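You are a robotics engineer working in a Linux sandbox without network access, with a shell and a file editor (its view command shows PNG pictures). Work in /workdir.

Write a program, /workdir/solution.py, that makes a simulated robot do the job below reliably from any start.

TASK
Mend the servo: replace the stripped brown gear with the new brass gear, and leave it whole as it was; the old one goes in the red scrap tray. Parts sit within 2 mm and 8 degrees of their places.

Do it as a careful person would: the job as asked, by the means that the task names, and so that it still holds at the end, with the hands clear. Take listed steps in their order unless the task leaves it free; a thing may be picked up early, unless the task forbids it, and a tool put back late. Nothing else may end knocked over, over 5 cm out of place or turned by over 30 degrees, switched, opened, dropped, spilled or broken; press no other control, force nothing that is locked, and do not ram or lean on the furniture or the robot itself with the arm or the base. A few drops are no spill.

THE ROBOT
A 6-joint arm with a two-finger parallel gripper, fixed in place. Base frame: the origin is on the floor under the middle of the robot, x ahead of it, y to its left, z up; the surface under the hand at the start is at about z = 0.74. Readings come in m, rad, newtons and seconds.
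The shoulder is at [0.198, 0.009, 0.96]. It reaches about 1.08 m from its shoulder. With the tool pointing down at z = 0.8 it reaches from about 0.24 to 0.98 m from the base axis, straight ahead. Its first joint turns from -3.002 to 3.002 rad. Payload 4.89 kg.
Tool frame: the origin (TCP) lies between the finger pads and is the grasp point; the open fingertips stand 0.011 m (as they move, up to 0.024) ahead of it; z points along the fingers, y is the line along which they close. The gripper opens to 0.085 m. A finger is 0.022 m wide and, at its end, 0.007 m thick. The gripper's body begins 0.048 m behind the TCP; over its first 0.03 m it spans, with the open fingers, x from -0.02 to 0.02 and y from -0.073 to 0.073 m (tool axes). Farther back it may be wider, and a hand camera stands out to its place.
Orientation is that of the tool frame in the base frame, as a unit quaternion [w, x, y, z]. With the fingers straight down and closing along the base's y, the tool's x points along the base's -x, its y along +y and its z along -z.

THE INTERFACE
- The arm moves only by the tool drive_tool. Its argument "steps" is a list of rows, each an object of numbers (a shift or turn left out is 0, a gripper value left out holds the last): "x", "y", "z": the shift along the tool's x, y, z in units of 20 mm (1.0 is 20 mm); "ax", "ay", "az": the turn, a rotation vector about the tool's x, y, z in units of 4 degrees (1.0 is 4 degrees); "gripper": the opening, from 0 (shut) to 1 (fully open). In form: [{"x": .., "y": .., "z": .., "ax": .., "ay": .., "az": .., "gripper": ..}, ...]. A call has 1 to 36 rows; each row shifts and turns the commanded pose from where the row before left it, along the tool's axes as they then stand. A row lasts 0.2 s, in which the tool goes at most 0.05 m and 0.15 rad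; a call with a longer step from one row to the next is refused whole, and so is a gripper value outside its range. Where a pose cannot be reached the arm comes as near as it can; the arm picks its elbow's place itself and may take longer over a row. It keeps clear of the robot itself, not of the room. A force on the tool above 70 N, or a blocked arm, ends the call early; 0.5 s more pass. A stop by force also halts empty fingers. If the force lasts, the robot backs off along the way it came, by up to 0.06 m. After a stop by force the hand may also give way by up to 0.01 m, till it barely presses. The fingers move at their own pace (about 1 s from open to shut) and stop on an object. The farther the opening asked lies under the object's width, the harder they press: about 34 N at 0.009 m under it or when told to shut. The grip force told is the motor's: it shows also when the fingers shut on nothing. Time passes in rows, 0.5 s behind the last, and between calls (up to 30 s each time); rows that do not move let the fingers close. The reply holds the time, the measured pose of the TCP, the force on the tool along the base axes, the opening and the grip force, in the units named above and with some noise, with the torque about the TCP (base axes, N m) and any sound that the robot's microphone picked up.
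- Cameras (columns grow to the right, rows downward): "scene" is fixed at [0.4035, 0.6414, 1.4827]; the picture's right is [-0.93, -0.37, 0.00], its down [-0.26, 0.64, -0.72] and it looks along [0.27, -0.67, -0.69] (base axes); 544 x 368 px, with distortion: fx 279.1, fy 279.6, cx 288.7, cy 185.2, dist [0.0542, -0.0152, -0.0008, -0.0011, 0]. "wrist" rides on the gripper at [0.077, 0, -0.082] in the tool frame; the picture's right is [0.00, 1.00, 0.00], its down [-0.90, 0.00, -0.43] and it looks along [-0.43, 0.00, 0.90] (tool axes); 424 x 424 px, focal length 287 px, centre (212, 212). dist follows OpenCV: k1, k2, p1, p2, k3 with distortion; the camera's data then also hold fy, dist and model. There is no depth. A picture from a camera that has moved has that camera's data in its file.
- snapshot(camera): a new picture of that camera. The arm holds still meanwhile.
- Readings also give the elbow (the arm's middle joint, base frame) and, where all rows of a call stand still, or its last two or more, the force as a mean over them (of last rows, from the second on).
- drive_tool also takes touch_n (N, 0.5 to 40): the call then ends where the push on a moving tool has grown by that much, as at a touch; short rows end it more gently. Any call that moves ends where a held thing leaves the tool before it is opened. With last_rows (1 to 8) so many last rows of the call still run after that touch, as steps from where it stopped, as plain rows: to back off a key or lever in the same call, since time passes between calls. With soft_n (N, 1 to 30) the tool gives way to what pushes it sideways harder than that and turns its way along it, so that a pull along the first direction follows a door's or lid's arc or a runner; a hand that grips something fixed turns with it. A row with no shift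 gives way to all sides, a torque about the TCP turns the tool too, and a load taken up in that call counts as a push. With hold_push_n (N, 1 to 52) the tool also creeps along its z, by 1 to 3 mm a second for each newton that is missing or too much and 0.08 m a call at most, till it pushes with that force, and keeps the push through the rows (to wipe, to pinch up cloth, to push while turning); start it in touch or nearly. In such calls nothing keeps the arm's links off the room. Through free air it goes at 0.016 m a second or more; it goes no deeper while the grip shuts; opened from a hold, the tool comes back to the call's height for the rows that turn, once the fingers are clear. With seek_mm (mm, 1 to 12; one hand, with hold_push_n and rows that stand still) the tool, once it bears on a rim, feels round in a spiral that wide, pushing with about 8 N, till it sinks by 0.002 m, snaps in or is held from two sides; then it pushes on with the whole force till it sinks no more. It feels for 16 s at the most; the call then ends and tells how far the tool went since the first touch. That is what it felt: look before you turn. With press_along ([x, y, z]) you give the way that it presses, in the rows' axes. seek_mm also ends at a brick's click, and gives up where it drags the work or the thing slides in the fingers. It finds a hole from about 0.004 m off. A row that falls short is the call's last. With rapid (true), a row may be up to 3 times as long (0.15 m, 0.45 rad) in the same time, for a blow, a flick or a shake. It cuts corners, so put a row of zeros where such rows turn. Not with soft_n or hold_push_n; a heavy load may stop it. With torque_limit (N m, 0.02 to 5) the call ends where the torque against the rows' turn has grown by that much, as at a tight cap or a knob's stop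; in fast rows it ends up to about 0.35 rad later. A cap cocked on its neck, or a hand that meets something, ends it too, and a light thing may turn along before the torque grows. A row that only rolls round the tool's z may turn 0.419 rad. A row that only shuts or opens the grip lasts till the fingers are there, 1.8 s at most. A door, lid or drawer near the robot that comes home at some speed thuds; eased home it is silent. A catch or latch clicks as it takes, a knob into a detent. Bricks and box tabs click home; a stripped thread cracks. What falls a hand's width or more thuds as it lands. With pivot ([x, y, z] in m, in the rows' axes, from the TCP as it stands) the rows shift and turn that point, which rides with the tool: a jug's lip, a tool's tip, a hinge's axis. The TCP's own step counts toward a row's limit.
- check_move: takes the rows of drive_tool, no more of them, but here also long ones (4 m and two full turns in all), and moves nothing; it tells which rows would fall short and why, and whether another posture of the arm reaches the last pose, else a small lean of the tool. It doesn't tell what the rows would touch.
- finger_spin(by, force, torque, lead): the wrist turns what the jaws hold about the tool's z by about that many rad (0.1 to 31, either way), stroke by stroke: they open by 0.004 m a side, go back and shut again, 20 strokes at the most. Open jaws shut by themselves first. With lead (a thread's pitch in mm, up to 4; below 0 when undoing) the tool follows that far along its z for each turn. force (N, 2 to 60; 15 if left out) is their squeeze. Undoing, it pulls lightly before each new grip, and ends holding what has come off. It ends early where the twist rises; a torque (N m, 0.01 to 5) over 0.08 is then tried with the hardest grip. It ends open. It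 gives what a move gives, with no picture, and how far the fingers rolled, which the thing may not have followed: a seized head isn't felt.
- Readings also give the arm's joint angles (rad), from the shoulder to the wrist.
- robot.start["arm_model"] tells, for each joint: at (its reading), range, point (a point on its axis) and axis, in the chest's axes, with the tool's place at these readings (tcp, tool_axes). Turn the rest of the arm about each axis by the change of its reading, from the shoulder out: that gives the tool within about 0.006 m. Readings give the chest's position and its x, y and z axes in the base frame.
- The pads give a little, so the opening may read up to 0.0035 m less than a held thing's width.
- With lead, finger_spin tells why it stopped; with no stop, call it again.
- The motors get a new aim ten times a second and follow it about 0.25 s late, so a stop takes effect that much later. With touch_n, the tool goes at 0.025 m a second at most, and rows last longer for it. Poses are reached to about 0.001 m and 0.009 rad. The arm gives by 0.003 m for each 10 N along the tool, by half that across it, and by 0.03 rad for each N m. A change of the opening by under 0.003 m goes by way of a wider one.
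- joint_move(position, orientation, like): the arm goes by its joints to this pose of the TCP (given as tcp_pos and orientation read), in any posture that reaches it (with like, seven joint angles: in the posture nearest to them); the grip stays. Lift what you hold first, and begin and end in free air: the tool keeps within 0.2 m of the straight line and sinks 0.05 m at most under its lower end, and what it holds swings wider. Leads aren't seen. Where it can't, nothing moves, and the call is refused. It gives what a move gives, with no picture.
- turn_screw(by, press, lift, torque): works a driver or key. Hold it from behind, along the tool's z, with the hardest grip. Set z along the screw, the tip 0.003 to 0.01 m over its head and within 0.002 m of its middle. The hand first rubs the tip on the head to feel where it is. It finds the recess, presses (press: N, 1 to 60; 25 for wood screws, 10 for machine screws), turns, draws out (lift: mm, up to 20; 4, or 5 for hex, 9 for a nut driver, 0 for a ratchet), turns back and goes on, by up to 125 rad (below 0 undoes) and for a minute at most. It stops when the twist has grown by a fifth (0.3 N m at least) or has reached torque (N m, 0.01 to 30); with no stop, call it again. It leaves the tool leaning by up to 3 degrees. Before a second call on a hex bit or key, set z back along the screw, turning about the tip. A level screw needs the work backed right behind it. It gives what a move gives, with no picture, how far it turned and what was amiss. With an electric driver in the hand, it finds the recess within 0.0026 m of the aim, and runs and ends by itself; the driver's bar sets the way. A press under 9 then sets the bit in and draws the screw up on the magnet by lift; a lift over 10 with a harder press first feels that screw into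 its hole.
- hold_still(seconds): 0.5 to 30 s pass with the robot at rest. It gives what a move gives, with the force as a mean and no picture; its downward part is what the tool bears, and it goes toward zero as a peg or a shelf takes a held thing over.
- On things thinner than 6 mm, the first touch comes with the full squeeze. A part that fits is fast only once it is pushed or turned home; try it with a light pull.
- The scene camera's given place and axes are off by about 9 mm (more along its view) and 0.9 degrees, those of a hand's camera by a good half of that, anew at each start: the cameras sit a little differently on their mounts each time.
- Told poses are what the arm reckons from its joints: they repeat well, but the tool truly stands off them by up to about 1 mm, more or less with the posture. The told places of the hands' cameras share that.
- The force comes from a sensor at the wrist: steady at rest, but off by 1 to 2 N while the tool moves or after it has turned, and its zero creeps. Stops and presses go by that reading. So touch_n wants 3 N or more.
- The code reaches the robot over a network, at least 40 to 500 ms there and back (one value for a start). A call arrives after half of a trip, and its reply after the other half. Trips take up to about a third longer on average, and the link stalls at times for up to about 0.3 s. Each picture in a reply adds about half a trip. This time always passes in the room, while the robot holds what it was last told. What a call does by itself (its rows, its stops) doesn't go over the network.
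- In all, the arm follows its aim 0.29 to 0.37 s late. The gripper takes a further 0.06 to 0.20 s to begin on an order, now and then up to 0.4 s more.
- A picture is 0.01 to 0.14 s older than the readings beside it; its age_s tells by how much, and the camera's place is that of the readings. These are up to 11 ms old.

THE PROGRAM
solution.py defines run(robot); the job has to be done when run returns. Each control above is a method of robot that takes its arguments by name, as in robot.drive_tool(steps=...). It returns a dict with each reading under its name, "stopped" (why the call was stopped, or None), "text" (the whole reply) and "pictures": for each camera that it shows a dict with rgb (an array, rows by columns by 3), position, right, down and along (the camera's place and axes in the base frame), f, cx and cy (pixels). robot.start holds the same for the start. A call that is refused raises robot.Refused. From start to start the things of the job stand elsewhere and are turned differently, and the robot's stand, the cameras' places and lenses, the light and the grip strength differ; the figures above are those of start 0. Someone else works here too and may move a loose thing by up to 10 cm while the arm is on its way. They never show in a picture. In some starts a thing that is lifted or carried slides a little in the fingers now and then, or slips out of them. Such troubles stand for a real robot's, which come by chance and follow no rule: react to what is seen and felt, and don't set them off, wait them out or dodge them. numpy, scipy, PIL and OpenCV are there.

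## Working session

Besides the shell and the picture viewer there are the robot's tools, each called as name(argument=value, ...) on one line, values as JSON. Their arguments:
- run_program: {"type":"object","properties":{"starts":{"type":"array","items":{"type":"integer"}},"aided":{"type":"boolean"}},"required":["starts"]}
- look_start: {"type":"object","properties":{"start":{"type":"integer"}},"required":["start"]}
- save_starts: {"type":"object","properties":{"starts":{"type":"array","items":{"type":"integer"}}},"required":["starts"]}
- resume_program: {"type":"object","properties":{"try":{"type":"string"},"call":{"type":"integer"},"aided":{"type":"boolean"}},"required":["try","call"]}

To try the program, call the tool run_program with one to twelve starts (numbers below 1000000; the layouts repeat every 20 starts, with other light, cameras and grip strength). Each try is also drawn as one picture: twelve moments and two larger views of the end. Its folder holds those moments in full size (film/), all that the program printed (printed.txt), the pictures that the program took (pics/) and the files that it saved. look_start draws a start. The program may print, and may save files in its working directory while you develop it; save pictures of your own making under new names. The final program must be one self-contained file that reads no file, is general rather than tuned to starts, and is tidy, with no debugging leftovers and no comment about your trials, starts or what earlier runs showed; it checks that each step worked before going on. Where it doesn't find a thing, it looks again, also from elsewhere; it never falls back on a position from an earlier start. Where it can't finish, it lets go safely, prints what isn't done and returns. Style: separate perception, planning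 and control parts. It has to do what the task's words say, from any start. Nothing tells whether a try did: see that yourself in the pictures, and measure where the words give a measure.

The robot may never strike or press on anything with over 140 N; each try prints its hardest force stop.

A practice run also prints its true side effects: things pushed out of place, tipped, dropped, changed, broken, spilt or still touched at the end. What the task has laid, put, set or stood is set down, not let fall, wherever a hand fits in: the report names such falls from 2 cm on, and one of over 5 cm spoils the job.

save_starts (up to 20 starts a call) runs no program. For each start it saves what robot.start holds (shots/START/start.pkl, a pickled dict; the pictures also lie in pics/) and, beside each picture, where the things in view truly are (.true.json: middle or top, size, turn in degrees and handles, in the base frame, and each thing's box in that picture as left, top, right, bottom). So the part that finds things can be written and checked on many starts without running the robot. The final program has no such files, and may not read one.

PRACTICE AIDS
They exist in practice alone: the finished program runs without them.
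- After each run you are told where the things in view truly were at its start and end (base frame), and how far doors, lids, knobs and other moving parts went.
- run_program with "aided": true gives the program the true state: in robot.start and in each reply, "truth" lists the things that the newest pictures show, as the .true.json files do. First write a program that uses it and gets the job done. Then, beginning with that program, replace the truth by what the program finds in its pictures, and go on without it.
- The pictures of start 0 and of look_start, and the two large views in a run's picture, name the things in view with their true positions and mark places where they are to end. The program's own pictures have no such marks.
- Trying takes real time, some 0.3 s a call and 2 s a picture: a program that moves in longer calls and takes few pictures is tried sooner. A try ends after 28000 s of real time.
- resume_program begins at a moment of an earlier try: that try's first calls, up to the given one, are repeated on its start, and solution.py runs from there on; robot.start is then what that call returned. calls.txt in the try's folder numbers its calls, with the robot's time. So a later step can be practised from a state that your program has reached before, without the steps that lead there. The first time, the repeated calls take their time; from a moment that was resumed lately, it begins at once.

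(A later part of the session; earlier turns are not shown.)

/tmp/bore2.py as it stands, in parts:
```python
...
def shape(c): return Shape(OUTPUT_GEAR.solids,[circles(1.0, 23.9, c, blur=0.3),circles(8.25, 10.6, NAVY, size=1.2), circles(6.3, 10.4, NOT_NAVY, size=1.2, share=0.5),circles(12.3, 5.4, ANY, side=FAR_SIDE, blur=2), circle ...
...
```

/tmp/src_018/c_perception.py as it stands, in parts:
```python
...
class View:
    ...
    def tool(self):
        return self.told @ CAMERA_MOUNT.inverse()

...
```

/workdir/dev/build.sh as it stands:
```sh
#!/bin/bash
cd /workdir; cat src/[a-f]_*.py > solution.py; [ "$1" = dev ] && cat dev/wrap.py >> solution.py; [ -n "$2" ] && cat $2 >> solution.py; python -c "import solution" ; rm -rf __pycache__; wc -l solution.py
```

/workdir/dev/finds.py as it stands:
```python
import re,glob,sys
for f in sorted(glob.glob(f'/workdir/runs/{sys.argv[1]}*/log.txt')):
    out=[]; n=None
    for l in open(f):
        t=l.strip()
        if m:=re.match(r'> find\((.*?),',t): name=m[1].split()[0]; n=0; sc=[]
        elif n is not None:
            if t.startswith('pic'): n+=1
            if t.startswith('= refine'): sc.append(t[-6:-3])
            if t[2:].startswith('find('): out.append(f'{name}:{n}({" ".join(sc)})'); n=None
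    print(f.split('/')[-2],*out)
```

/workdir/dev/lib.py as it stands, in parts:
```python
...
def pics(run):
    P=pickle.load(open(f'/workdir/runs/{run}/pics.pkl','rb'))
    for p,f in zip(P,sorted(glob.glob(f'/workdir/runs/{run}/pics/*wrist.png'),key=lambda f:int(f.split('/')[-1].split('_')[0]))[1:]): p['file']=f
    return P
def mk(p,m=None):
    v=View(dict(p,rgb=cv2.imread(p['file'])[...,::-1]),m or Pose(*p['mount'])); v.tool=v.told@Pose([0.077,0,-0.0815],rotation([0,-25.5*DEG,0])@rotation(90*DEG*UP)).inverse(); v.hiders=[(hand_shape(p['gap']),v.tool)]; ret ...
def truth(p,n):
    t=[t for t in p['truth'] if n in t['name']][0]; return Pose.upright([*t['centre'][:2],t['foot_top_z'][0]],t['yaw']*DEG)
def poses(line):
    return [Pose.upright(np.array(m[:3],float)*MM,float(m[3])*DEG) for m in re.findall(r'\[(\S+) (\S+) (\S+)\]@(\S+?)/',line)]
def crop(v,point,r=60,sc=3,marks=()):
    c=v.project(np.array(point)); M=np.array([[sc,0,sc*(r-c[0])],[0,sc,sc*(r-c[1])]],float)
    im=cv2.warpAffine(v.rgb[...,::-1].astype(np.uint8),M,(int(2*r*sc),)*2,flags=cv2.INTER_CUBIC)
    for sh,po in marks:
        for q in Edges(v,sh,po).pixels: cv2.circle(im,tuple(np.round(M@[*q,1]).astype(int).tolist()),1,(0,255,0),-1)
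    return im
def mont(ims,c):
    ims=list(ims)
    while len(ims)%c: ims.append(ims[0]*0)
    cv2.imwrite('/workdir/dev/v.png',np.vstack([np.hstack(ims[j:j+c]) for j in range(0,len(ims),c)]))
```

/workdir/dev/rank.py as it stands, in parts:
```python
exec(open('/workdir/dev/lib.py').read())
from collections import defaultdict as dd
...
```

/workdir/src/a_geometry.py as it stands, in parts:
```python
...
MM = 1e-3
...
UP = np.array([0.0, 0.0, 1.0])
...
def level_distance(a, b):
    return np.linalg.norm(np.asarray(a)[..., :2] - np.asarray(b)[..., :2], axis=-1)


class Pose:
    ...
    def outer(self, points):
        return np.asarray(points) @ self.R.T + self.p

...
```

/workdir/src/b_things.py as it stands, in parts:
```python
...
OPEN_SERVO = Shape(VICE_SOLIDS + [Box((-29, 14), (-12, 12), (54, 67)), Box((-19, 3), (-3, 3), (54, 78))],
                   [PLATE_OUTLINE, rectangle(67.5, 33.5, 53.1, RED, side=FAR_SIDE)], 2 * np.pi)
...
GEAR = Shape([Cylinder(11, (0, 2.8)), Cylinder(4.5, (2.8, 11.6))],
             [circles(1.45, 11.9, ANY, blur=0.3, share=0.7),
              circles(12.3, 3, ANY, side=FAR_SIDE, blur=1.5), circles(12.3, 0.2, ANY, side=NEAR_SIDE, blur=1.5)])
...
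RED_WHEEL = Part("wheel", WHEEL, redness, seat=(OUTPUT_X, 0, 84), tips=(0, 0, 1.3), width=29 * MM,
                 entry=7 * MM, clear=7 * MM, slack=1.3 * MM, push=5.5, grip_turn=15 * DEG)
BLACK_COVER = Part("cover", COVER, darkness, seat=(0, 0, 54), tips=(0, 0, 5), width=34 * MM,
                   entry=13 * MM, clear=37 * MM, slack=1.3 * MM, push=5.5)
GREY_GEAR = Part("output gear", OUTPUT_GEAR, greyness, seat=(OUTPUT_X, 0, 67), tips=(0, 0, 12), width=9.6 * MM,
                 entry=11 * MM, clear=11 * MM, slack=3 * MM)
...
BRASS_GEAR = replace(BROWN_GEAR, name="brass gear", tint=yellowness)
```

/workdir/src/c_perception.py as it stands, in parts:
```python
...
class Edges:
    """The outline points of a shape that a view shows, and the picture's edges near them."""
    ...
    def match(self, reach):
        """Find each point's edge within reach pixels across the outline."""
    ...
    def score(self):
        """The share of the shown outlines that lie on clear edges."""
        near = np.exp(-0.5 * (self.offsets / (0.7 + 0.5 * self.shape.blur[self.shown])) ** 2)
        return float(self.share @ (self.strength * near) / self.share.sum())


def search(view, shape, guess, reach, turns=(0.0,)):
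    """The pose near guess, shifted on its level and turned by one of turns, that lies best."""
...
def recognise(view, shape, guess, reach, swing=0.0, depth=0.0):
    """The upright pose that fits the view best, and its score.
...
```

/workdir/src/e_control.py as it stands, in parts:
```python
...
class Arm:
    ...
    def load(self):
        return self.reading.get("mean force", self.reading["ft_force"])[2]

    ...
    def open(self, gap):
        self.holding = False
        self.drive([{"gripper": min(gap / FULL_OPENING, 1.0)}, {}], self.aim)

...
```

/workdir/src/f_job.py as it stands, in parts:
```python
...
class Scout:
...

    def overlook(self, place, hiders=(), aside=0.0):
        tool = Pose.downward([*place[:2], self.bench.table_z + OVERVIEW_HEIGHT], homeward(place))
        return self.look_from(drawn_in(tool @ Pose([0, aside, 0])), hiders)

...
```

View /tmp/sheet_044_start821231.png

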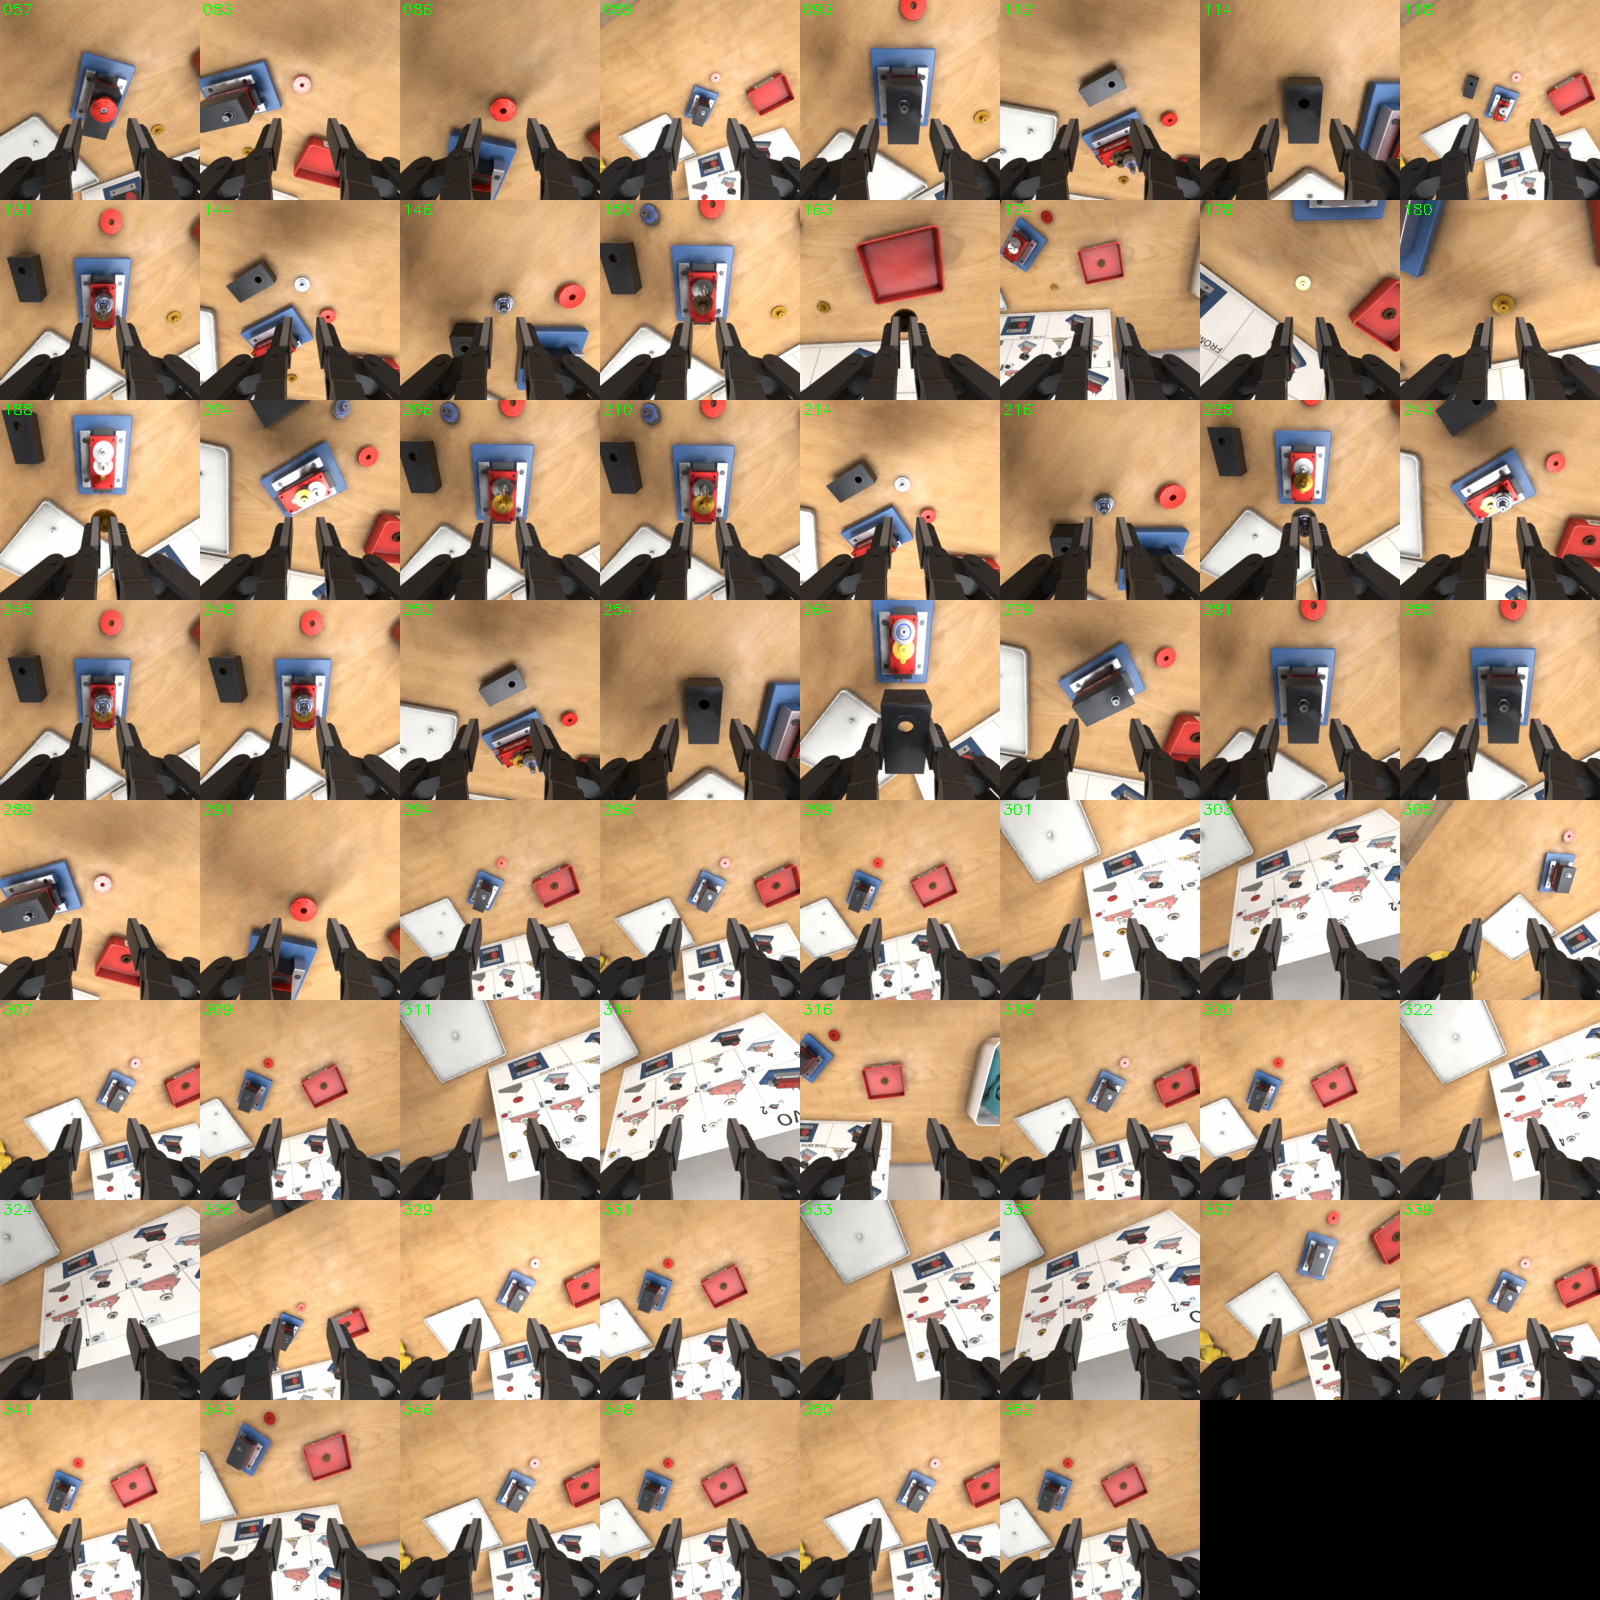

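```bash
cd /workdir && cat > dev/heights.py <<'E'
import glob,json,sys
for d in sorted(sum([glob.glob(f'/workdir/runs/{a}*') for a in sys.argv[1:]],[])):
    z=[json.load(open(f))['position'][2] for f in sorted(glob.glob(d+'/pics/*wrist.json'))]
    print(d.split('/')[-1][:16].ljust(16),len(z),''.join('H' if x>1.1 else 'm' if x>.93 else 'l' for x in z))
E
python dev/heights.py 038 044; dev/build.sh dev
```

```text
038_start700000  62 HHHHmmmmmmmHHHHHHHmmlHmmlHmmlmmHmlHHHmlmmmmmlmmmmmlmmmmmlmmmmH
038_start711021  62 HHHHmmmmmmmHHHHHHHHHHHHmmlHmmlHmmlmmHmlmmmmmlmmmmmlmmmmmlmmmmH
038_start722042  57 HHHHmmmmmmmHHHHHHHmmlHmmlHmmlmmHmlmmmmmlmmmmmlmmmmmlmmmmH
038_start733063  57 HHHHmmmmmmmHHHHHHHmmlHmmlHmmlmmHmlmmmmmlmmmmmlmmmmmlmmmmH
038_start744084  57 mHHHmmmmmmmHHHHHHHmmlHmmlHmmlmmHmlmmmmmlmmmmmlmmmmmlmmmmH
038_start755105  57 HHHHmmmmmmmHHHHHHHmmlHmmlHmmlmmHmlmmmmmlmmmmmlmmmmmlmmmmH
038_start766126  63 mHHHHmmmmmmmHHHHHHHHHHHHmmlHmmlHmmlmmHmlmmmmmlmmmmmlmmmmmlmmmmH
038_start777147  63 mHHHHmmmmmmmHHHHHHHHHHHHmmlHmmlHmmlmmHmlmmmmmlmmmmmlmmmmmlmmmmH
038_start788168  65 HHHHmmmmmmmHHHHHHHHHHmmlHmmlHmmlmmHmlHHHmlmmmmmlmmmmmlmmmmmlmmmmH
038_start799189  57 HHHHmmmmmmmHHHHHHHmmlHmmlHmmlmmHmlmmmmmlmmmmmlmmmmmlmmmmH
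038_start810210  67 mHHHmmmmmmmHHHHHHHmmlHmmlHmmlmHmHHHmlmHmlmmmmmlmmmmmlmmmmmlmmlmmmmH
038_start821231  46 HHHHmmmmmmmHHHHHHHmmlHmmlHmmHHHHHHHHHHHHHHHHHH
044_start821231  84 HHHHmmmmmmmHHHHHHHmmlHmmlHmmlmmHmlmmmmmlmmmmmlmmmmmlHHHHHHHHHHHHHHHHHHHHHHHHHHHHHHHH
1327 solution.py
```

run_program(starts=[821231,700000,711021,766126,777147,788168,810210], aided=true)

```text
start 821231: the program ran to its end; ended at 562 s after 311 calls; force stops 0; side effects: none; picture: runs/045_start821231/film.png
truly, at the start (base frame, m): servo in its vice middle [0.534, -0.283, 0.779], turned -48.0 degrees; new brass gear middle [0.665, -0.228, 0.746], turned 177.0 degrees; grey output gear middle [0.523, -0.271, 0.819], turned -48.0 degrees; black gear cover middle [0.534, -0.283, 0.808], turned -48.0 degrees; red servo wheel middle [0.523, -0.271, 0.829], turned -48.0 degrees; scrap tray top [0.603, -0.067, 0.744], turned -84.0 degrees; red scrap tray middle [0.603, -0.067, 0.755], turned -84.0 degrees; servo leaflet middle [0.85, -0.268, 0.873], turned -93.0 degrees
truly, at the end (base frame, m): servo in its vice middle [0.534, -0.283, 0.779], turned -48.0 degrees; grey output gear middle [0.523, -0.271, 0.819], turned -48.0 degrees; black gear cover middle [0.534, -0.283, 0.808], turned -47.0 degrees; red servo wheel middle [0.523, -0.271, 0.829], turned -48.0 degrees; stripped brown gear middle [0.603, -0.067, 0.75], turned -16.0 degrees; scrap tray top [0.603, -0.067, 0.744], turned -84.0 degrees; red scrap tray middle [0.603, -0.067, 0.755], turned -84.0 degrees; servo leaflet middle [0.85, -0.268, 0.873], turned -93.0 degrees
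The servo is mended and the brown gear is in the scrap tray.
TRUTH ok; 63 pics cpu 17; measure(cover); sight_seat(cover)

start 700000: the program ran to its end; ended at 525 s after 298 calls; force stops 0; side effects: none; picture: runs/045_start700000/film.png
truly, at the start (base frame, m): servo in its vice middle [0.59, -0.279, 0.779], turned -44.0 degrees; new brass gear middle [0.622, -0.471, 0.75], turned 102.0 degrees; black gear cover middle [0.59, -0.279, 0.808], turned -44.0 degrees; red servo wheel middle [0.578, -0.268, 0.829], turned -44.0 degrees; scrap tray top [0.631, -0.096, 0.744], turned -72.0 degrees; red scrap tray middle [0.631, -0.096, 0.755], turned -72.0 degrees
truly, at the end (base frame, m): servo in its vice middle [0.589, -0.279, 0.779], turned -44.0 degrees; grey output gear middle [0.578, -0.268, 0.819], turned -44.0 degrees; black gear cover middle [0.589, -0.279, 0.808], turned -44.0 degrees; red servo wheel middle [0.578, -0.268, 0.829], turned -44.0 degrees; stripped brown gear middle [0.632, -0.096, 0.75], turned -9.0 degrees; scrap tray top [0.631, -0.096, 0.744], turned -72.0 degrees; red scrap tray middle [0.631, -0.096, 0.755], turned -72.0 degrees; servo leaflet middle [0.865, -0.295, 0.873], turned -88.0 degrees
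The servo is mended and the brown gear is in the scrap tray.
TRUTH ok; 66 pics cpu 23; measure(cover); measure(cover); SANK

start 711021: the program ran to its end; ended at 506 s after 286 calls; force stops 0; side effects: none; picture: runs/045_start711021/film.png
truly, at the start (base frame, m): servo in its vice middle [0.647, -0.359, 0.779], turned -122.0 degrees; new brass gear middle [0.587, -0.605, 0.75], turned -132.0 degrees; black gear cover middle [0.647, -0.359, 0.808], turned -122.0 degrees; red servo wheel middle [0.656, -0.346, 0.829], turned -122.0 degrees; scrap tray top [0.607, -0.182, 0.744], turned -76.0 degrees; teal junior t-shirt middle [0.616, 0.2, 0.778], its own corners (two of the hem, then the upper outer ends) [[0.609, 0.176, 0.773], [0.641, 0.198, 0.746], [0.557, 0.223, 0.745], [0.712, 0.26, 0.745]], the middle of its top edge [0.631, 0.269, 0.746], 17% lying open; white laundry tub middle [0.61, 0.21, 0.775], turned 0.0 degrees; red scrap tray middle [0.607, -0.182, 0.755], turned -76.0 degrees
truly, at the end (base frame, m): servo in its vice middle [0.647, -0.359, 0.779], turned -122.0 degrees; black gear cover middle [0.647, -0.359, 0.808], turned -122.0 degrees; red servo wheel middle [0.656, -0.346, 0.829], turned -122.0 degrees; stripped brown gear middle [0.608, -0.183, 0.75], turned -17.0 degrees; scrap tray top [0.607, -0.182, 0.744], turned -76.0 degrees; red scrap tray middle [0.607, -0.182, 0.755], turned -76.0 degrees; servo leaflet middle [0.853, -0.336, 0.873], turned -92.0 degrees
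The servo is mended and the brown gear is in the scrap tray.
TRUTH ok; 60 pics cpu 18; measure(cover)

start 766126: the program ran to its end; ended at 470 s after 276 calls; force stops 0; side effects: none; picture: runs/045_start766126/film.png
truly, at the start (base frame, m): servo in its vice middle [0.323, 0.546, 0.779], turned 7.0 degrees; new brass gear middle [0.629, 0.498, 0.75], turned 100.0 degrees; black gear cover middle [0.323, 0.546, 0.808], turned 7.0 degrees; red servo wheel middle [0.307, 0.544, 0.829], turned 7.0 degrees; scrap tray top [0.162, 0.589, 0.744], turned 20.0 degrees; red scrap tray middle [0.162, 0.589, 0.755], turned 20.0 degrees; servo leaflet middle [0.332, 0.803, 0.873], turned 0.0 degrees; teal junior t-shirt middle [-0.199, 0.566, 0.778], its own corners (two of the hem, then the upper outer ends) [[-0.176, 0.559, 0.773], [-0.197, 0.592, 0.746], [-0.223, 0.507, 0.745], [-0.259, 0.662, 0.745]], the middle of its top edge [-0.268, 0.581, 0.746], 17% lying open
truly, at the end (base frame, m): servo in its vice middle [0.323, 0.546, 0.779], turned 7.0 degrees; grey output gear middle [0.307, 0.544, 0.819], turned 7.0 degrees; black gear cover middle [0.323, 0.546, 0.808], turned 7.0 degrees; red servo wheel middle [0.307, 0.544, 0.829], turned 7.0 degrees; stripped brown gear middle [0.162, 0.589, 0.75], turned 74.0 degrees; scrap tray top [0.162, 0.59, 0.744], turned 20.0 degrees; red scrap tray middle [0.162, 0.59, 0.755], turned 20.0 degrees; servo leaflet middle [0.332, 0.803, 0.873], turned 0.0 degrees
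The servo is mended and the brown gear is in the scrap tray.
TRUTH ok; 57 pics cpu 11;

start 777147: the program ran to its end; ended at 598 s after 323 calls; force stops 0; side effects: none; picture: runs/045_start777147/film.png
truly, at the start (base frame, m): servo in its vice middle [0.338, 0.6, 0.779], turned -25.0 degrees; new brass gear middle [0.543, 0.601, 0.75], turned -113.0 degrees; black gear cover middle [0.338, 0.6, 0.808], turned -25.0 degrees; red servo wheel middle [0.323, 0.607, 0.829], turned -25.0 degrees; scrap tray top [0.186, 0.618, 0.744], turned 0.0 degrees; teal junior t-shirt middle [-0.199, 0.566, 0.778], its own corners (two of the hem, then the upper outer ends) [[-0.176, 0.559, 0.773], [-0.197, 0.592, 0.746], [-0.223, 0.507, 0.745], [-0.259, 0.662, 0.745]], the middle of its top edge [-0.268, 0.581, 0.746], 17% lying open; white laundry tub middle [-0.21, 0.56, 0.775], turned 90.0 degrees; red scrap tray middle [0.186, 0.618, 0.755], turned 0.0 degrees
truly, at the end (base frame, m): servo in its vice middle [0.337, 0.6, 0.779], turned -25.0 degrees; black gear cover middle [0.337, 0.6, 0.808], turned -25.0 degrees; red servo wheel middle [0.323, 0.607, 0.829], turned -26.0 degrees; stripped brown gear middle [0.185, 0.618, 0.75], turned 73.0 degrees; scrap tray top [0.186, 0.618, 0.744], turned 0.0 degrees; red scrap tray middle [0.186, 0.618, 0.755], turned 0.0 degrees; servo leaflet middle [0.424, 0.802, 0.873], turned 1.0 degrees
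The servo is mended and the brown gear is in the scrap tray.
TRUTH ok; 74 pics cpu 15; measure(brass gear)

start 788168: the program ran to its end; ended at 557 s after 305 calls; force stops 0; side effects: none; picture: runs/045_start788168/film.png
truly, at the start (base frame, m): servo in its vice middle [0.248, 0.634, 0.779], turned -8.0 degrees; new brass gear middle [0.327, 0.509, 0.746], turned -57.0 degrees; grey output gear middle [0.232, 0.636, 0.819], turned -8.0 degrees; black gear cover middle [0.248, 0.634, 0.808], turned -8.0 degrees; red servo wheel middle [0.232, 0.636, 0.829], turned -8.0 degrees; scrap tray top [0.295, 0.379, 0.744], turned 90.0 degrees; servo leaflet middle [0.248, 0.82, 0.873], turned 0.0 degrees; red scrap tray middle [0.295, 0.379, 0.755], turned 90.0 degrees
truly, at the end (base frame, m): servo in its vice middle [0.248, 0.634, 0.779], turned -8.0 degrees; black gear cover middle [0.248, 0.634, 0.808], turned -8.0 degrees; red servo wheel middle [0.232, 0.636, 0.829], turned -8.0 degrees; stripped brown gear middle [0.295, 0.38, 0.75], turned 52.0 degrees; scrap tray top [0.295, 0.379, 0.744], turned 90.0 degrees; red scrap tray middle [0.295, 0.379, 0.755], turned 90.0 degrees
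The servo is mended and the brown gear is in the scrap tray.
TRUTH ok; 64 pics cpu 21; measure(cover); SANK; insert(cover); SANK

start 810210: the program ran to its end; ended at 612 s after 346 calls; force stops 0; side effects: none; picture: runs/045_start810210/film.png
truly, at the start (base frame, m): servo in its vice middle [0.372, 0.566, 0.779], turned -41.0 degrees; new brass gear middle [0.533, 0.416, 0.746], turned -163.0 degrees; black gear cover middle [0.372, 0.566, 0.808], turned -41.0 degrees; red servo wheel middle [0.36, 0.577, 0.829], turned -41.0 degrees; scrap tray top [0.152, 0.566, 0.744], turned 16.0 degrees; white servo tray middle [0.638, 0.57, 0.749], turned 0.0 degrees
truly, at the end (base frame, m): servo in its vice middle [0.371, 0.566, 0.779], turned -41.0 degrees; black gear cover middle [0.371, 0.566, 0.808], turned -40.0 degrees; red servo wheel middle [0.359, 0.576, 0.829], turned -40.0 degrees; stripped brown gear middle [0.152, 0.567, 0.75], turned 75.0 degrees; scrap tray top [0.152, 0.566, 0.744], turned 16.0 degrees; red scrap tray middle [0.152, 0.566, 0.755], turned 16.0 degrees; servo leaflet middle [0.315, 0.819, 0.873], turned 1.0 degrees
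The servo is mended and the brown gear is in the scrap tray.
TRUTH ok; 68 pics cpu 14; stopped in row 8: the held thing left the tool; fit(brass gear) Slipped(); measure(brass gear)
```

```bash
cd /workdir && dev/build.sh; python dev/finds.py 045; grep "WHEEL" runs/045_start821231/log.txt | sed 's/^ *//' | cut -c1-160 | tail -12; echo; for s in 821231 700000 711021 788168; do echo == $s; grep -n "|gear\|= measure(cover\|held_pose(.*COVER\|= insert(cover\|= seek" runs/045_start$s/log.txt | sed 's/: */: /; s/ n[0-9]*t* .*|gear/ |gear/; s/ |[a-fh-z].*//' | cut -c1-200 | awk '/\|gear/{last=$0;next}{if(last)print last; last=""; print}'; done
```

```text
1226 solution.py
045_start700000 servo:3(.92) scrap:3(.93) brass:3(.82) cover:3(.78) cover:3(.83)
045_start711021 servo:3(.93) scrap:3(.94) brass:3(.82) cover:3(.84)
045_start766126 servo:4(.85) scrap:3(.94) brass:3(.87)
045_start777147 servo:4(.77) scrap:3(.96) brass:12(.21 .57 .20 .72) brass:6(.43 .69)
045_start788168 servo:3(.93) scrap:6(.96) brass:3(.88) cover:3(.89)
045_start810210 servo:3(.68) scrap:3(.94) brass:3(.97) brass:3(.97)
045_start821231 servo:3(.92) scrap:3(.97) brass:3(.68) cover:3(.77)
= calibrate((view4, view5, view6, view7, view8, view9), ((CLOSED_SERVO, [533.47 -277.94 743.77]@-47.7/0.0), (WHEEL, [522.68 -266.22 827.77]@-47.7/0.0))) -> ([-3
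= recognise(view18, WHEEL, [470.15 -197.29 740.00]@-47.6/0.0, 0.0250, 0.4189) -> ([470.59 -196.71 740.00]@-47.6/0.0, 0.5716)
= recognise(view19, WHEEL, [470.59 -196.71 740.00]@-47.6/0.0, 0.0080, 0.4189) -> ([470.36 -196.76 740.00]@-47.7/0.0, 0.9483)
= refine (view18, view19) WHEEL [470.51 -196.75 739.92]@-47.7/0.0 -> ([470.51 -196.80 739.77]@-47.7/0.0, 0.5640)
= recognise(view56, WHEEL, [470.51 -196.80 739.77]@-47.7/0.0, 0.0250, 0.4189) -> ([470.54 -196.86 739.77]@-47.6/0.0, 0.5774)
= recognise(view57, WHEEL, [470.54 -196.86 739.77]@-47.6/0.0, 0.0080, 0.4189) -> ([470.14 -196.35 739.77]@-47.7/0.0, 0.9227)
= refine (view56, view57) WHEEL [470.85 -196.68 738.53]@-47.7/0.0 -> ([470.77 -196.68 738.61]@-47.7/0.0, 0.5642)
= recognise(view58, WHEEL, [557.41 -292.23 870.21]@-47.4/0.3, 0.0050, 0.4189, 0.0010) -> ([557.48 -292.21 870.38]@-47.6/0.3, 0.9533)
= held_pose(view58, WHEEL, [0.08 0.00 24.89]@-165.0/0.0, [557.40 -292.20 895.10]@147.6/0.3) -> [0.04 0.06 24.74]@-164.8/0.0
= recognise(view59, WHEEL, [523.08 -271.03 824.00]@-47.7/0.0, 0.0050, 0.4189) -> ([522.52 -270.69 824.00]@-47.6/0.0, 0.9389)
= recognise(view60, WHEEL, [522.52 -270.69 824.00]@-47.6/0.0, 0.0080, 0.4189) -> ([522.69 -270.61 824.00]@-47.5/0.0, 0.9428)
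= refine (view59, view60) WHEEL [522.67 -270.64 823.87]@-47.5/0.0 -> ([522.70 -270.66 823.83]@-47.5/0.0, 0.9320)

== 821231
179: 145.2 |gear [430 -337 754]@-48.0/0
201: = measure(cover, 0) -> [429.98 -337.04 739.20]@-47.6/0.0
259: 212.9 |gear [360 -285 754]@-44.0/0
484: = measure(cover, 0) -> None
518: = measure(cover, 1) -> [359.87 -285.55 739.30]@-43.7/0.0
534: 421.4 |gear [575 -328 877]@-47.0/1
540: = held_pose(view49, COVER, [-0.30 0.00 28.70]@180.0/0.0, [575.40 -327.70 895.10]@132.7/0.2) -> None
552: 433.6 |gear [359 -286 754]@-43.0/0
573: = measure(cover, 0) -> [359.64 -285.98 739.17]@-43.2/0.0
585: 459.1 |gear [575 -328 882]@-47.0/0
591: = held_pose(view52, COVER, [0.19 0.00 28.63]@180.0/0.0, [575.50 -328.10 895.80]@132.9/0.3) -> [0.32 0.36 28.54]@-180.0/0.0
600: 472.9 |gear [534 -283 808]@-47.0/0
608: = insert(cover, [0.000 0.000 0.000]) -> True
625: = measure(cover, 0) -> [533.61 -282.58 793.66]@-47.3/0.0
== 700000
178: 136.2 |gear [494 -349 754]@-44.0/0
200: = measure(cover, 0) -> None
234: = measure(cover, 1) -> [493.27 -348.62 739.36]@-44.3/0.0
516: = measure(cover, 0) -> None
550: = measure(cover, 1) -> [493.24 -348.69 739.10]@-44.3/0.0
563: 419.7 |gear [634 -321 881]@-44.0/0
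569: = held_pose(view55, COVER, [-0.35 0.00 29.10]@180.0/0.0, [633.70 -321.40 895.30]@135.8/0.2) -> [-0.22 0.15 28.87]@-180.0/0.0
586: 444.3 |gear [590 -279 808]@-45.0/0
587: = seek(5.5000) -> 0.8223
588: = insert(cover, [0.000 0.000 0.000]) -> True
605: = measure(cover, 0) -> [589.37 -278.59 793.61]@-44.7/0.0
== 711021
182: 144.1 |gear [525 -391 754]@-122.0/0
204: = measure(cover, 0) -> [524.76 -390.20 738.69]@-121.8/0.0
259: 207.3 |gear [474 -409 754]@-120.0/0
485: = measure(cover, 0) -> None
520: = measure(cover, 1) -> [473.65 -408.61 738.22]@-119.9/0.0
535: 410.6 |gear [614 -412 882]@-122.0/0
541: = held_pose(view49, COVER, [0.02 0.00 28.38]@-180.0/0.0, [614.00 -411.70 894.50]@57.9/0.3) -> [0.39 0.19 28.20]@179.6/0.0
549: 422.4 |gear [647 -359 808]@-122.0/0
557: = insert(cover, [0.000 0.000 0.000]) -> True
574: = measure(cover, 0) -> [647.16 -358.60 792.34]@-122.0/0.0
== 788168
200: 163.6 |gear [218 523 754]@-8.0/0
222: = measure(cover, 0) -> [217.51 523.24 739.70]@-8.1/0.0
279: 230.7 |gear [149 482 754]@-5.0/0
505: = measure(cover, 0) -> None
539: = measure(cover, 1) -> [149.07 481.97 739.69]@-5.1/0.0
555: 437.9 |gear [309 625 880]@-8.0/0
561: = held_pose(view52, COVER, [-0.39 0.00 28.51]@-180.0/0.0, [308.90 625.00 894.50]@172.1/0.2) -> [-0.31 -0.20 28.77]@-179.9/0.0
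570: 450.2 |gear [248 635 813]@-8.0/0
577: = seek(5.5000) -> 0.8274
578: 465.6 |gear [248 636 829]@-9.0/0
579: = insert(cover, [0.000 0.000 0.000]) -> False
582: 468.9 |gear [310 626 880]@-8.0/1
588: = held_pose(view53, COVER, [-0.31 -0.20 28.77]@-179.9/0.0, [309.50 626.40 893.90]@172.3/0.3) -> [-0.24 -0.29 28.46]@-179.9/0.0
601: 486.1 |gear [248 634 808]@-8.0/0
602: = seek(5.5000) -> 0.8224
603: = insert(cover, [0.001 0.000 0.000]) -> True
620: = measure(cover, 0) -> [247.67 633.44 794.30]@-7.9/0.0
```

```bash
cd /workdir && sed -n 186,200p runs/045_start700000/log.txt | grep "= " | sed 's/^ *//' | cut -c1-170; awk '/> find\(brass/,/= find\(brass/' runs/045_start777147/log.txt | grep -B2 "= refine" | sed 's/^ *//' | cut -c1-170; cat > dev/weak.py <<'E'
exec(open('/workdir/dev/lib.py').read())
from collections import defaultdict as dd
from multiprocessing import Pool
N={RED_WHEEL:'wheel',BLACK_COVER:'cover',GREY_GEAR:'output',BRASS_GEAR:'brass'}
def one(r):
    out=[]
    for n,p in enumerate(pics(r)):
        if not p['mount'][0].any(): continue
        T={}
        for t in N:
            try: T[t]=truth(p,N[t])
            except IndexError: pass
        v=None
        for t in T:
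            if T[t].p[2]>0.746: continue
            v=v or mk(p); v.hiders=v.hiders[:1]+[(OPEN_SERVO,truth(p,'vice'))]+[(o.shape,T[o]) for o in T if o is not t]
            if level_distance(v.tool.p,T[t].p)>(.12 if p['tag']=='overlook' else .03) or Edges(v,t.shape,T[t]).coverage<.7: continue
            po,s=recognise(v,t.shape,T[t],3*MM)
            out.append((t.name,p['tag']=='overlook',s,r,n,crop(v,po.outer(t.shape.middle),*((70,2) if t is BLACK_COVER else (28,5)))))
    return out
R=[r[5:] for a in sys.argv[1:] for r in sorted(glob.glob(f'runs/{a}*'))]
with Pool(2) as pool: O=sorted(sum(pool.map(one,R),[]),key=lambda o:o[:3])
ims=[]
for k in sorted({o[:2] for o in O}):
    a=[o for o in O if o[:2]==k]; print(k,len(a),np.percentile([o[2] for o in a],[0,2,10,50]),[(o[3][9:],o[4]) for o in a[:3]])
    for o in (a*3)[:2]: cv2.putText(o[5],f'{o[2]:.2f}',(2,16),0,.6,(0,255,0),2); ims.append(o[5])
mont(ims,4)
E
OMP_NUM_THREADS=1 python dev/weak.py 027 037 043 045
```

```text
= set_down([492.74 -348.97 739.80]@-44.4/0.0) -> True
= lay_aside() -> None
= take_off(cover) -> None
= recognise(view22, COVER, [492.74 -348.97 739.80]@-44.4/0.0, 0.0250, 0.4189) -> ([493.86 -348.48 739.80]@-44.4/0.0, 0.6999)
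= recognise(view23, COVER, [493.86 -348.48 739.80]@-44.4/0.0, 0.0080, 0.4189) -> ([493.07 -348.39 739.80]@-44.3/0.0, 0.8980)
= refine (view22, view23) COVER [493.60 -348.51 739.48]@-44.3/0.0 -> ([493.40 -348.64 739.12]@-44.3/0.0, 0.5481)
= measure(cover, 0) -> None
= recognise(view15, GEAR, [418.00 818.67 738.97]@0.0/0.0, 0.0098, 3.1416, 0.0040) -> ([420.13 822.21 738.93]@0.0/0.0, 0.2488)
= recognise(view16, GEAR, [420.13 822.21 738.93]@0.0/0.0, 0.0080, 0.4189) -> ([418.06 834.57 738.93]@0.0/0.0, 0.2906)
= refine (view15, view16) GEAR [422.44 835.55 716.09]@0.0/0.0 -> ([422.62 835.79 716.21]@0.0/0.0, 0.2120)
--
= recognise(view17, GEAR, [543.92 601.07 739.42]@0.0/0.0, 0.0098, 3.1416, 0.0040) -> ([542.42 601.40 739.43]@0.0/0.0, 0.5702)
= recognise(view18, GEAR, [542.42 601.40 739.43]@0.0/0.0, 0.0080, 0.4189) -> ([543.61 600.57 739.43]@0.0/0.0, 0.9541)
= refine (view17, view18) GEAR [542.50 600.45 743.63]@0.0/0.0 -> ([542.51 600.45 743.62]@0.0/0.0, 0.5724)
--
= recognise(view21, GEAR, [454.01 803.09 739.28]@0.0/0.0, 0.0098, 3.1416, 0.0040) -> ([454.39 789.43 739.38]@0.0/0.0, 0.4832)
= recognise(view22, GEAR, [454.39 789.43 739.38]@0.0/0.0, 0.0080, 0.4189) -> ([459.21 797.18 739.38]@0.0/0.0, 0.2105)
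= refine (view21, view22) GEAR [456.11 792.64 742.23]@0.0/0.0 -> ([455.71 790.84 740.99]@0.0/0.0, 0.2002)
--
= recognise(view24, GEAR, [545.59 603.70 740.26]@0.0/0.0, 0.0098, 3.1416, 0.0040) -> ([542.07 601.57 740.10]@0.0/0.0, 0.7216)
= recognise(view25, GEAR, [542.07 601.57 740.10]@0.0/0.0, 0.0080, 0.4189) -> ([544.01 600.58 740.10]@0.0/0.0, 0.9798)
= refine (view24, view25) GEAR [542.52 600.56 744.43]@0.0/0.0 -> ([542.52 600.60 744.35]@0.0/0.0, 0.7228)
--
= recognise(view44, GEAR, [590.65 643.14 738.78]@0.0/0.0, 0.0098, 3.1416, 0.0040) -> ([589.45 643.00 738.68]@0.0/0.0, 0.4263)
= recognise(view45, GEAR, [589.45 643.00 738.68]@0.0/0.0, 0.0080, 0.4189) -> ([590.83 642.11 738.68]@0.0/0.0, 0.9878)
= refine (view44, view45) GEAR [589.41 641.80 743.54]@0.0/0.0 -> ([589.44 641.81 743.48]@0.0/0.0, 0.4310)
--
= recognise(view47, GEAR, [588.54 643.32 740.05]@0.0/0.0, 0.0098, 3.1416, 0.0040) -> ([589.07 642.80 739.92]@0.0/0.0, 0.6938)
= recognise(view48, GEAR, [589.07 642.80 739.92]@0.0/0.0, 0.0080, 0.4189) -> ([590.86 642.19 739.92]@0.0/0.0, 0.9845)
= refine (view47, view48) GEAR [589.39 641.93 743.57]@0.0/0.0 -> ([589.39 641.97 743.51]@0.0/0.0, 0.6986)
('brass gear', False) 97 [0.46 0.55 0.75 0.92] [('14', 65), ('14', 80), ('14', 69)]
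('brass gear', True) 157 [0.43 0.58 0.63 0.97] [('777147', 44), ('14', 59), ('14', 71)]
('cover', False) 163 [0.69 0.77 0.85 0.96] [('700000', 22), ('700000', 48), ('821231', 22)]
('cover', True) 99 [0.76 0.77 0.78 0.94] [('821231', 45), ('700000', 25), ('20016', 24)]
('output gear', False) 152 [0.78 0.88 0.89 0.93] [('821231', 26), ('821231', 37), ('21017', 26)]
('output gear', True) 26 [0.76 0.77 0.81 0.87] [('12', 57), ('16', 57), ('15', 57)]
('wheel', False) 151 [0.57 0.81 0.91 0.97] [('821231', 18), ('821231', 56), ('700000', 59)]
('wheel', True) 120 [0.35 0.4  0.71 0.88] [('777147', 34), ('821231', 20), ('700000', 29)]
```

View /workdir/dev/v.png

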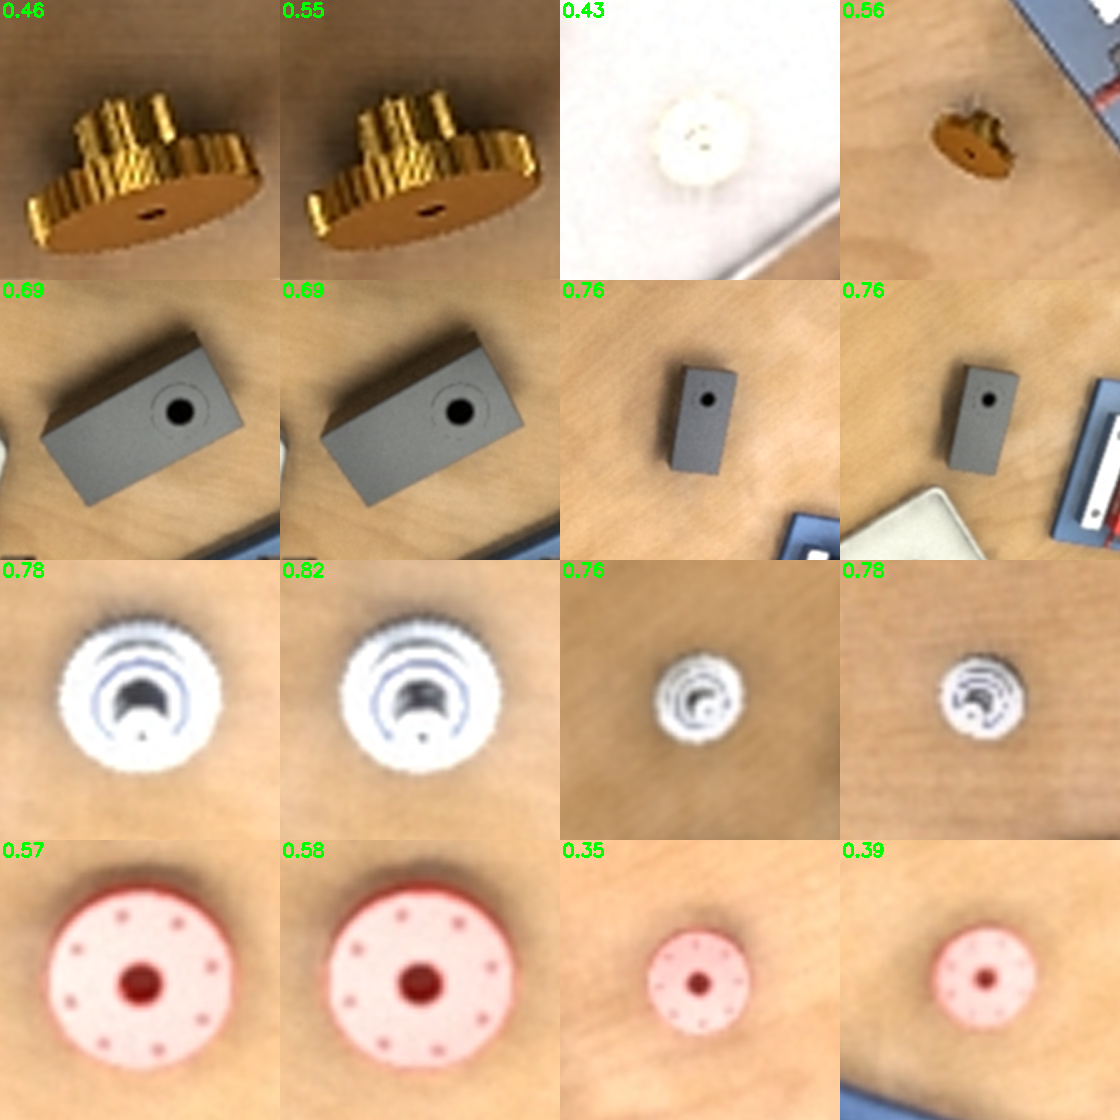

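```bash
cd /workdir && cat > dev/pairs.py <<'E'
exec(open('/workdir/dev/lib.py').read())
from multiprocessing import Pool
N={'WHEEL':['wheel'],'COVER':['cover'],'OUTPUT_GEAR':['output'],'GEAR':['brass','brown'],'SCRAP_TRAY':['red scrap'],'CLOSED_SERVO':['vice']}
def one(r):
    out=[]; P=pics(r)
    for l in open(f'runs/{r}/log.txt'):
        m=re.search(r'= refine \(view(\d+), view(\d+)\) (\w+) .*, (\S+)\)$',l)
        if not m: continue
        pose=poses(l)[-1]; sh=globals()[m[3]]; p=P[int(m[2])]; sc=[]
        T=[t for t in p['truth'] if any(n in t['name'] for n in N[m[3]]) and level_distance(t['centre'],pose.p)<.012 and abs(t['foot_top_z'][0]-pose.p[2])<.02]
        kind='false' if not T else 'true' if T[0]['tilt']<8 else 'tilted'
        for k in (1,2):
            v=mk(P[int(m[k])]); e=Edges(v,sh,pose)
            if e.coverage<.25: sc.append(0); continue
            e.match(2); sc.append(e.score())
        out.append((m[3],p['tag']=='overlook',kind,min(sc),np.mean(sc),sc[1],r[:3]+r[9:],int(m[2]),pose.p[2]))
    return out
R=[r[5:] for a in sys.argv[1:] for r in sorted(glob.glob(f'runs/{a}*'))]
with Pool(2) as pool: O=sum(pool.map(one,R),[])
for k in sorted({o[:3] for o in O}):
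    a=np.array([o[3:6] for o in O if o[:3]==k]); s=np.sort(a,0); s=s[:3] if k[2]=='true' else s[-3:]
    print(k,len(a),'min',s[:,0],'mean',s[:,1],'near',s[:,2])
E
OMP_NUM_THREADS=1 python dev/pairs.py 024 026 027 028 029 037 042 043 045
```

```text
('CLOSED_SERVO', True, 'false') 4 min [0.89 0.89 0.94] mean [0.92 0.93 0.94] near [0.96 0.96 0.97]
('CLOSED_SERVO', True, 'true') 83 min [0.68 0.77 0.82] mean [0.78 0.85 0.86] near [0.68 0.88 0.88]
('COVER', False, 'false') 14 min [0.43 0.47 0.48] mean [0.55 0.58 0.59] near [0.48 0.56 0.59]
('COVER', False, 'tilted') 1 min [0.95] mean [0.96] near [0.98]
('COVER', False, 'true') 200 min [0.53 0.55 0.57] mean [0.66 0.67 0.73] near [0.67 0.76 0.83]
('COVER', True, 'false') 15 min [0.5  0.54 0.58] mean [0.58 0.58 0.6 ] near [0.54 0.55 0.58]
('COVER', True, 'tilted') 1 min [0.66] mean [0.67] near [0.66]
('COVER', True, 'true') 22 min [0.78 0.79 0.79] mean [0.8  0.87 0.87] near [0.79 0.86 0.9 ]
('GEAR', False, 'false') 29 min [0.68 0.71 0.72] mean [0.71 0.72 0.72] near [0.74 0.76 0.78]
('GEAR', False, 'tilted') 6 min [0.52 0.52 0.68] mean [0.58 0.58 0.73] near [0.52 0.52 0.68]
('GEAR', False, 'true') 134 min [0.53 0.54 0.54] mean [0.57 0.59 0.6 ] near [0.58 0.59 0.59]
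('GEAR', True, 'false') 36 min [0.6  0.61 0.62] mean [0.62 0.63 0.66] near [0.64 0.65 0.67]
('GEAR', True, 'tilted') 11 min [0.67 0.68 0.68] mean [0.68 0.69 0.69] near [0.68 0.68 0.7 ]
('GEAR', True, 'true') 91 min [0.43 0.57 0.68] mean [0.71 0.74 0.77] near [0.75 0.8  0.8 ]
('OUTPUT_GEAR', False, 'false') 6 min [0.36 0.37 0.39] mean [0.48 0.48 0.5 ] near [0.59 0.6  0.6 ]
('OUTPUT_GEAR', False, 'true') 192 min [0.75 0.76 0.81] mean [0.83 0.84 0.86] near [0.84 0.86 0.86]
('OUTPUT_GEAR', True, 'false') 31 min [0.57 0.58 0.59] mean [0.59 0.59 0.62] near [0.59 0.59 0.62]
('OUTPUT_GEAR', True, 'true') 8 min [0.8  0.82 0.84] mean [0.81 0.82 0.85] near [0.82 0.82 0.85]
('SCRAP_TRAY', True, 'true') 74 min [0.91 0.92 0.92] mean [0.94 0.94 0.95] near [0.92 0.94 0.94]
('WHEEL', False, 'false') 5 min [0.04 0.06 0.09] mean [0.45 0.51 0.51] near [0.04 0.06 0.09]
('WHEEL', False, 'tilted') 6 min [0.97 0.98 0.98] mean [0.98 0.98 0.98] near [0.98 0.98 0.99]
('WHEEL', False, 'true') 196 min [0.56 0.56 0.71] mean [0.75 0.76 0.84] near [0.92 0.93 0.93]
('WHEEL', True, 'false') 14 min [0.25 0.28 0.35] mean [0.28 0.29 0.38] near [0.25 0.28 0.35]
('WHEEL', True, 'tilted') 1 min [0.93] mean [0.93] near [0.93]
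('WHEEL', True, 'true') 14 min [0.65 0.83 0.86] mean [0.8  0.84 0.87] near [0.65 0.84 0.86]
```

```bash
cd /workdir && cat >> dev/pairs.py <<'E'
for sh in ('GEAR','COVER'):
    print(sh,[(round(o[3],2),round(float(o[4]),2),round(o[5],2),*o[6:8],round(float(o[8])*1000-740)) for o in sorted([o for o in O if o[:3]==(sh,False,'true')],key=lambda o:o[3])[:22 if sh=='GEAR' else 9]])
E
OMP_NUM_THREADS=1 python dev/pairs.py 024 026 027 028 029 037 042 043 045 | tail -2
```

```text
GEAR [(0.53, 0.59, 0.65, '045700000', 40, 64), (0.54, 0.7, 0.85, '0284', 37, 65), (0.54, 0.62, 0.7, '045821231', 35, 64), (0.56, 0.57, 0.58, '02914', 40, 65), (0.58, 0.67, 0.76, '02721017', 38, 64), (0.58, 0.68, 0.79, '04312', 54, 65), (0.58, 0.6, 0.62, '04316', 54, 65), (0.58, 0.66, 0.74, '03721017', 35, 65), (0.59, 0.64, 0.59, '02726002', 35, 64), (0.59, 0.6, 0.59, '02417', 35, 65), (0.59, 0.74, 0.88, '0287', 42, 65), (0.59, 0.67, 0.75, '0241', 35, 65), (0.6, 0.7, 0.79, '04315', 54, 64), (0.6, 0.71, 0.83, '02818', 37, 64), (0.6, 0.62, 0.64, '0281', 37, 65), (0.6, 0.7, 0.79, '045777147', 53, 64), (0.6, 0.7, 0.8, '03727003', 35, 65), (0.61, 0.7, 0.8, '02727003', 38, 66), (0.61, 0.71, 0.82, '02418', 35, 63), (0.61, 0.8, 0.98, '045700000', 37, 3), (0.61, 0.69, 0.77, '037600005', 35, 64), (0.62, 0.7, 0.78, '0267650', 36, 65)]
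COVER [(0.53, 0.73, 0.92, '045700000', 49, -1), (0.55, 0.74, 0.93, '045700000', 23, -1), (0.57, 0.67, 0.76, '0429', 27, 57), (0.65, 0.66, 0.67, '0423', 27, 57), (0.69, 0.76, 0.83, '045711021', 51, 52), (0.72, 0.84, 0.95, '037421029', 47, 54), (0.73, 0.84, 0.96, '02916', 67, 55), (0.74, 0.84, 0.94, '045821231', 23, -1), (0.75, 0.8, 0.85, '0241', 47, 54)]
```

```bash
cd /workdir && cat > /tmp/sg.py <<'E'
exec(open('/workdir/dev/lib.py').read())
ims=[]
for r,n in [('045_start700000',40),('045_start821231',35),('029_start14',40),('043_start16',54)]:
    P=pics(r); L=open(f'runs/{r}/log.txt').read()
    seat=poses(re.search(rf'= recognise\(view{n-1}, GEAR.*',L)[0])[0]
    for k in (n-1,n):
        v=mk(P[k])
        for marks in ([],[(GEAR,seat)]): ims.append(crop(v,seat.p+5*MM*UP,38,4,marks))
mont(ims,4)
E
python /tmp/sg.py
```

```text
(no output)
```

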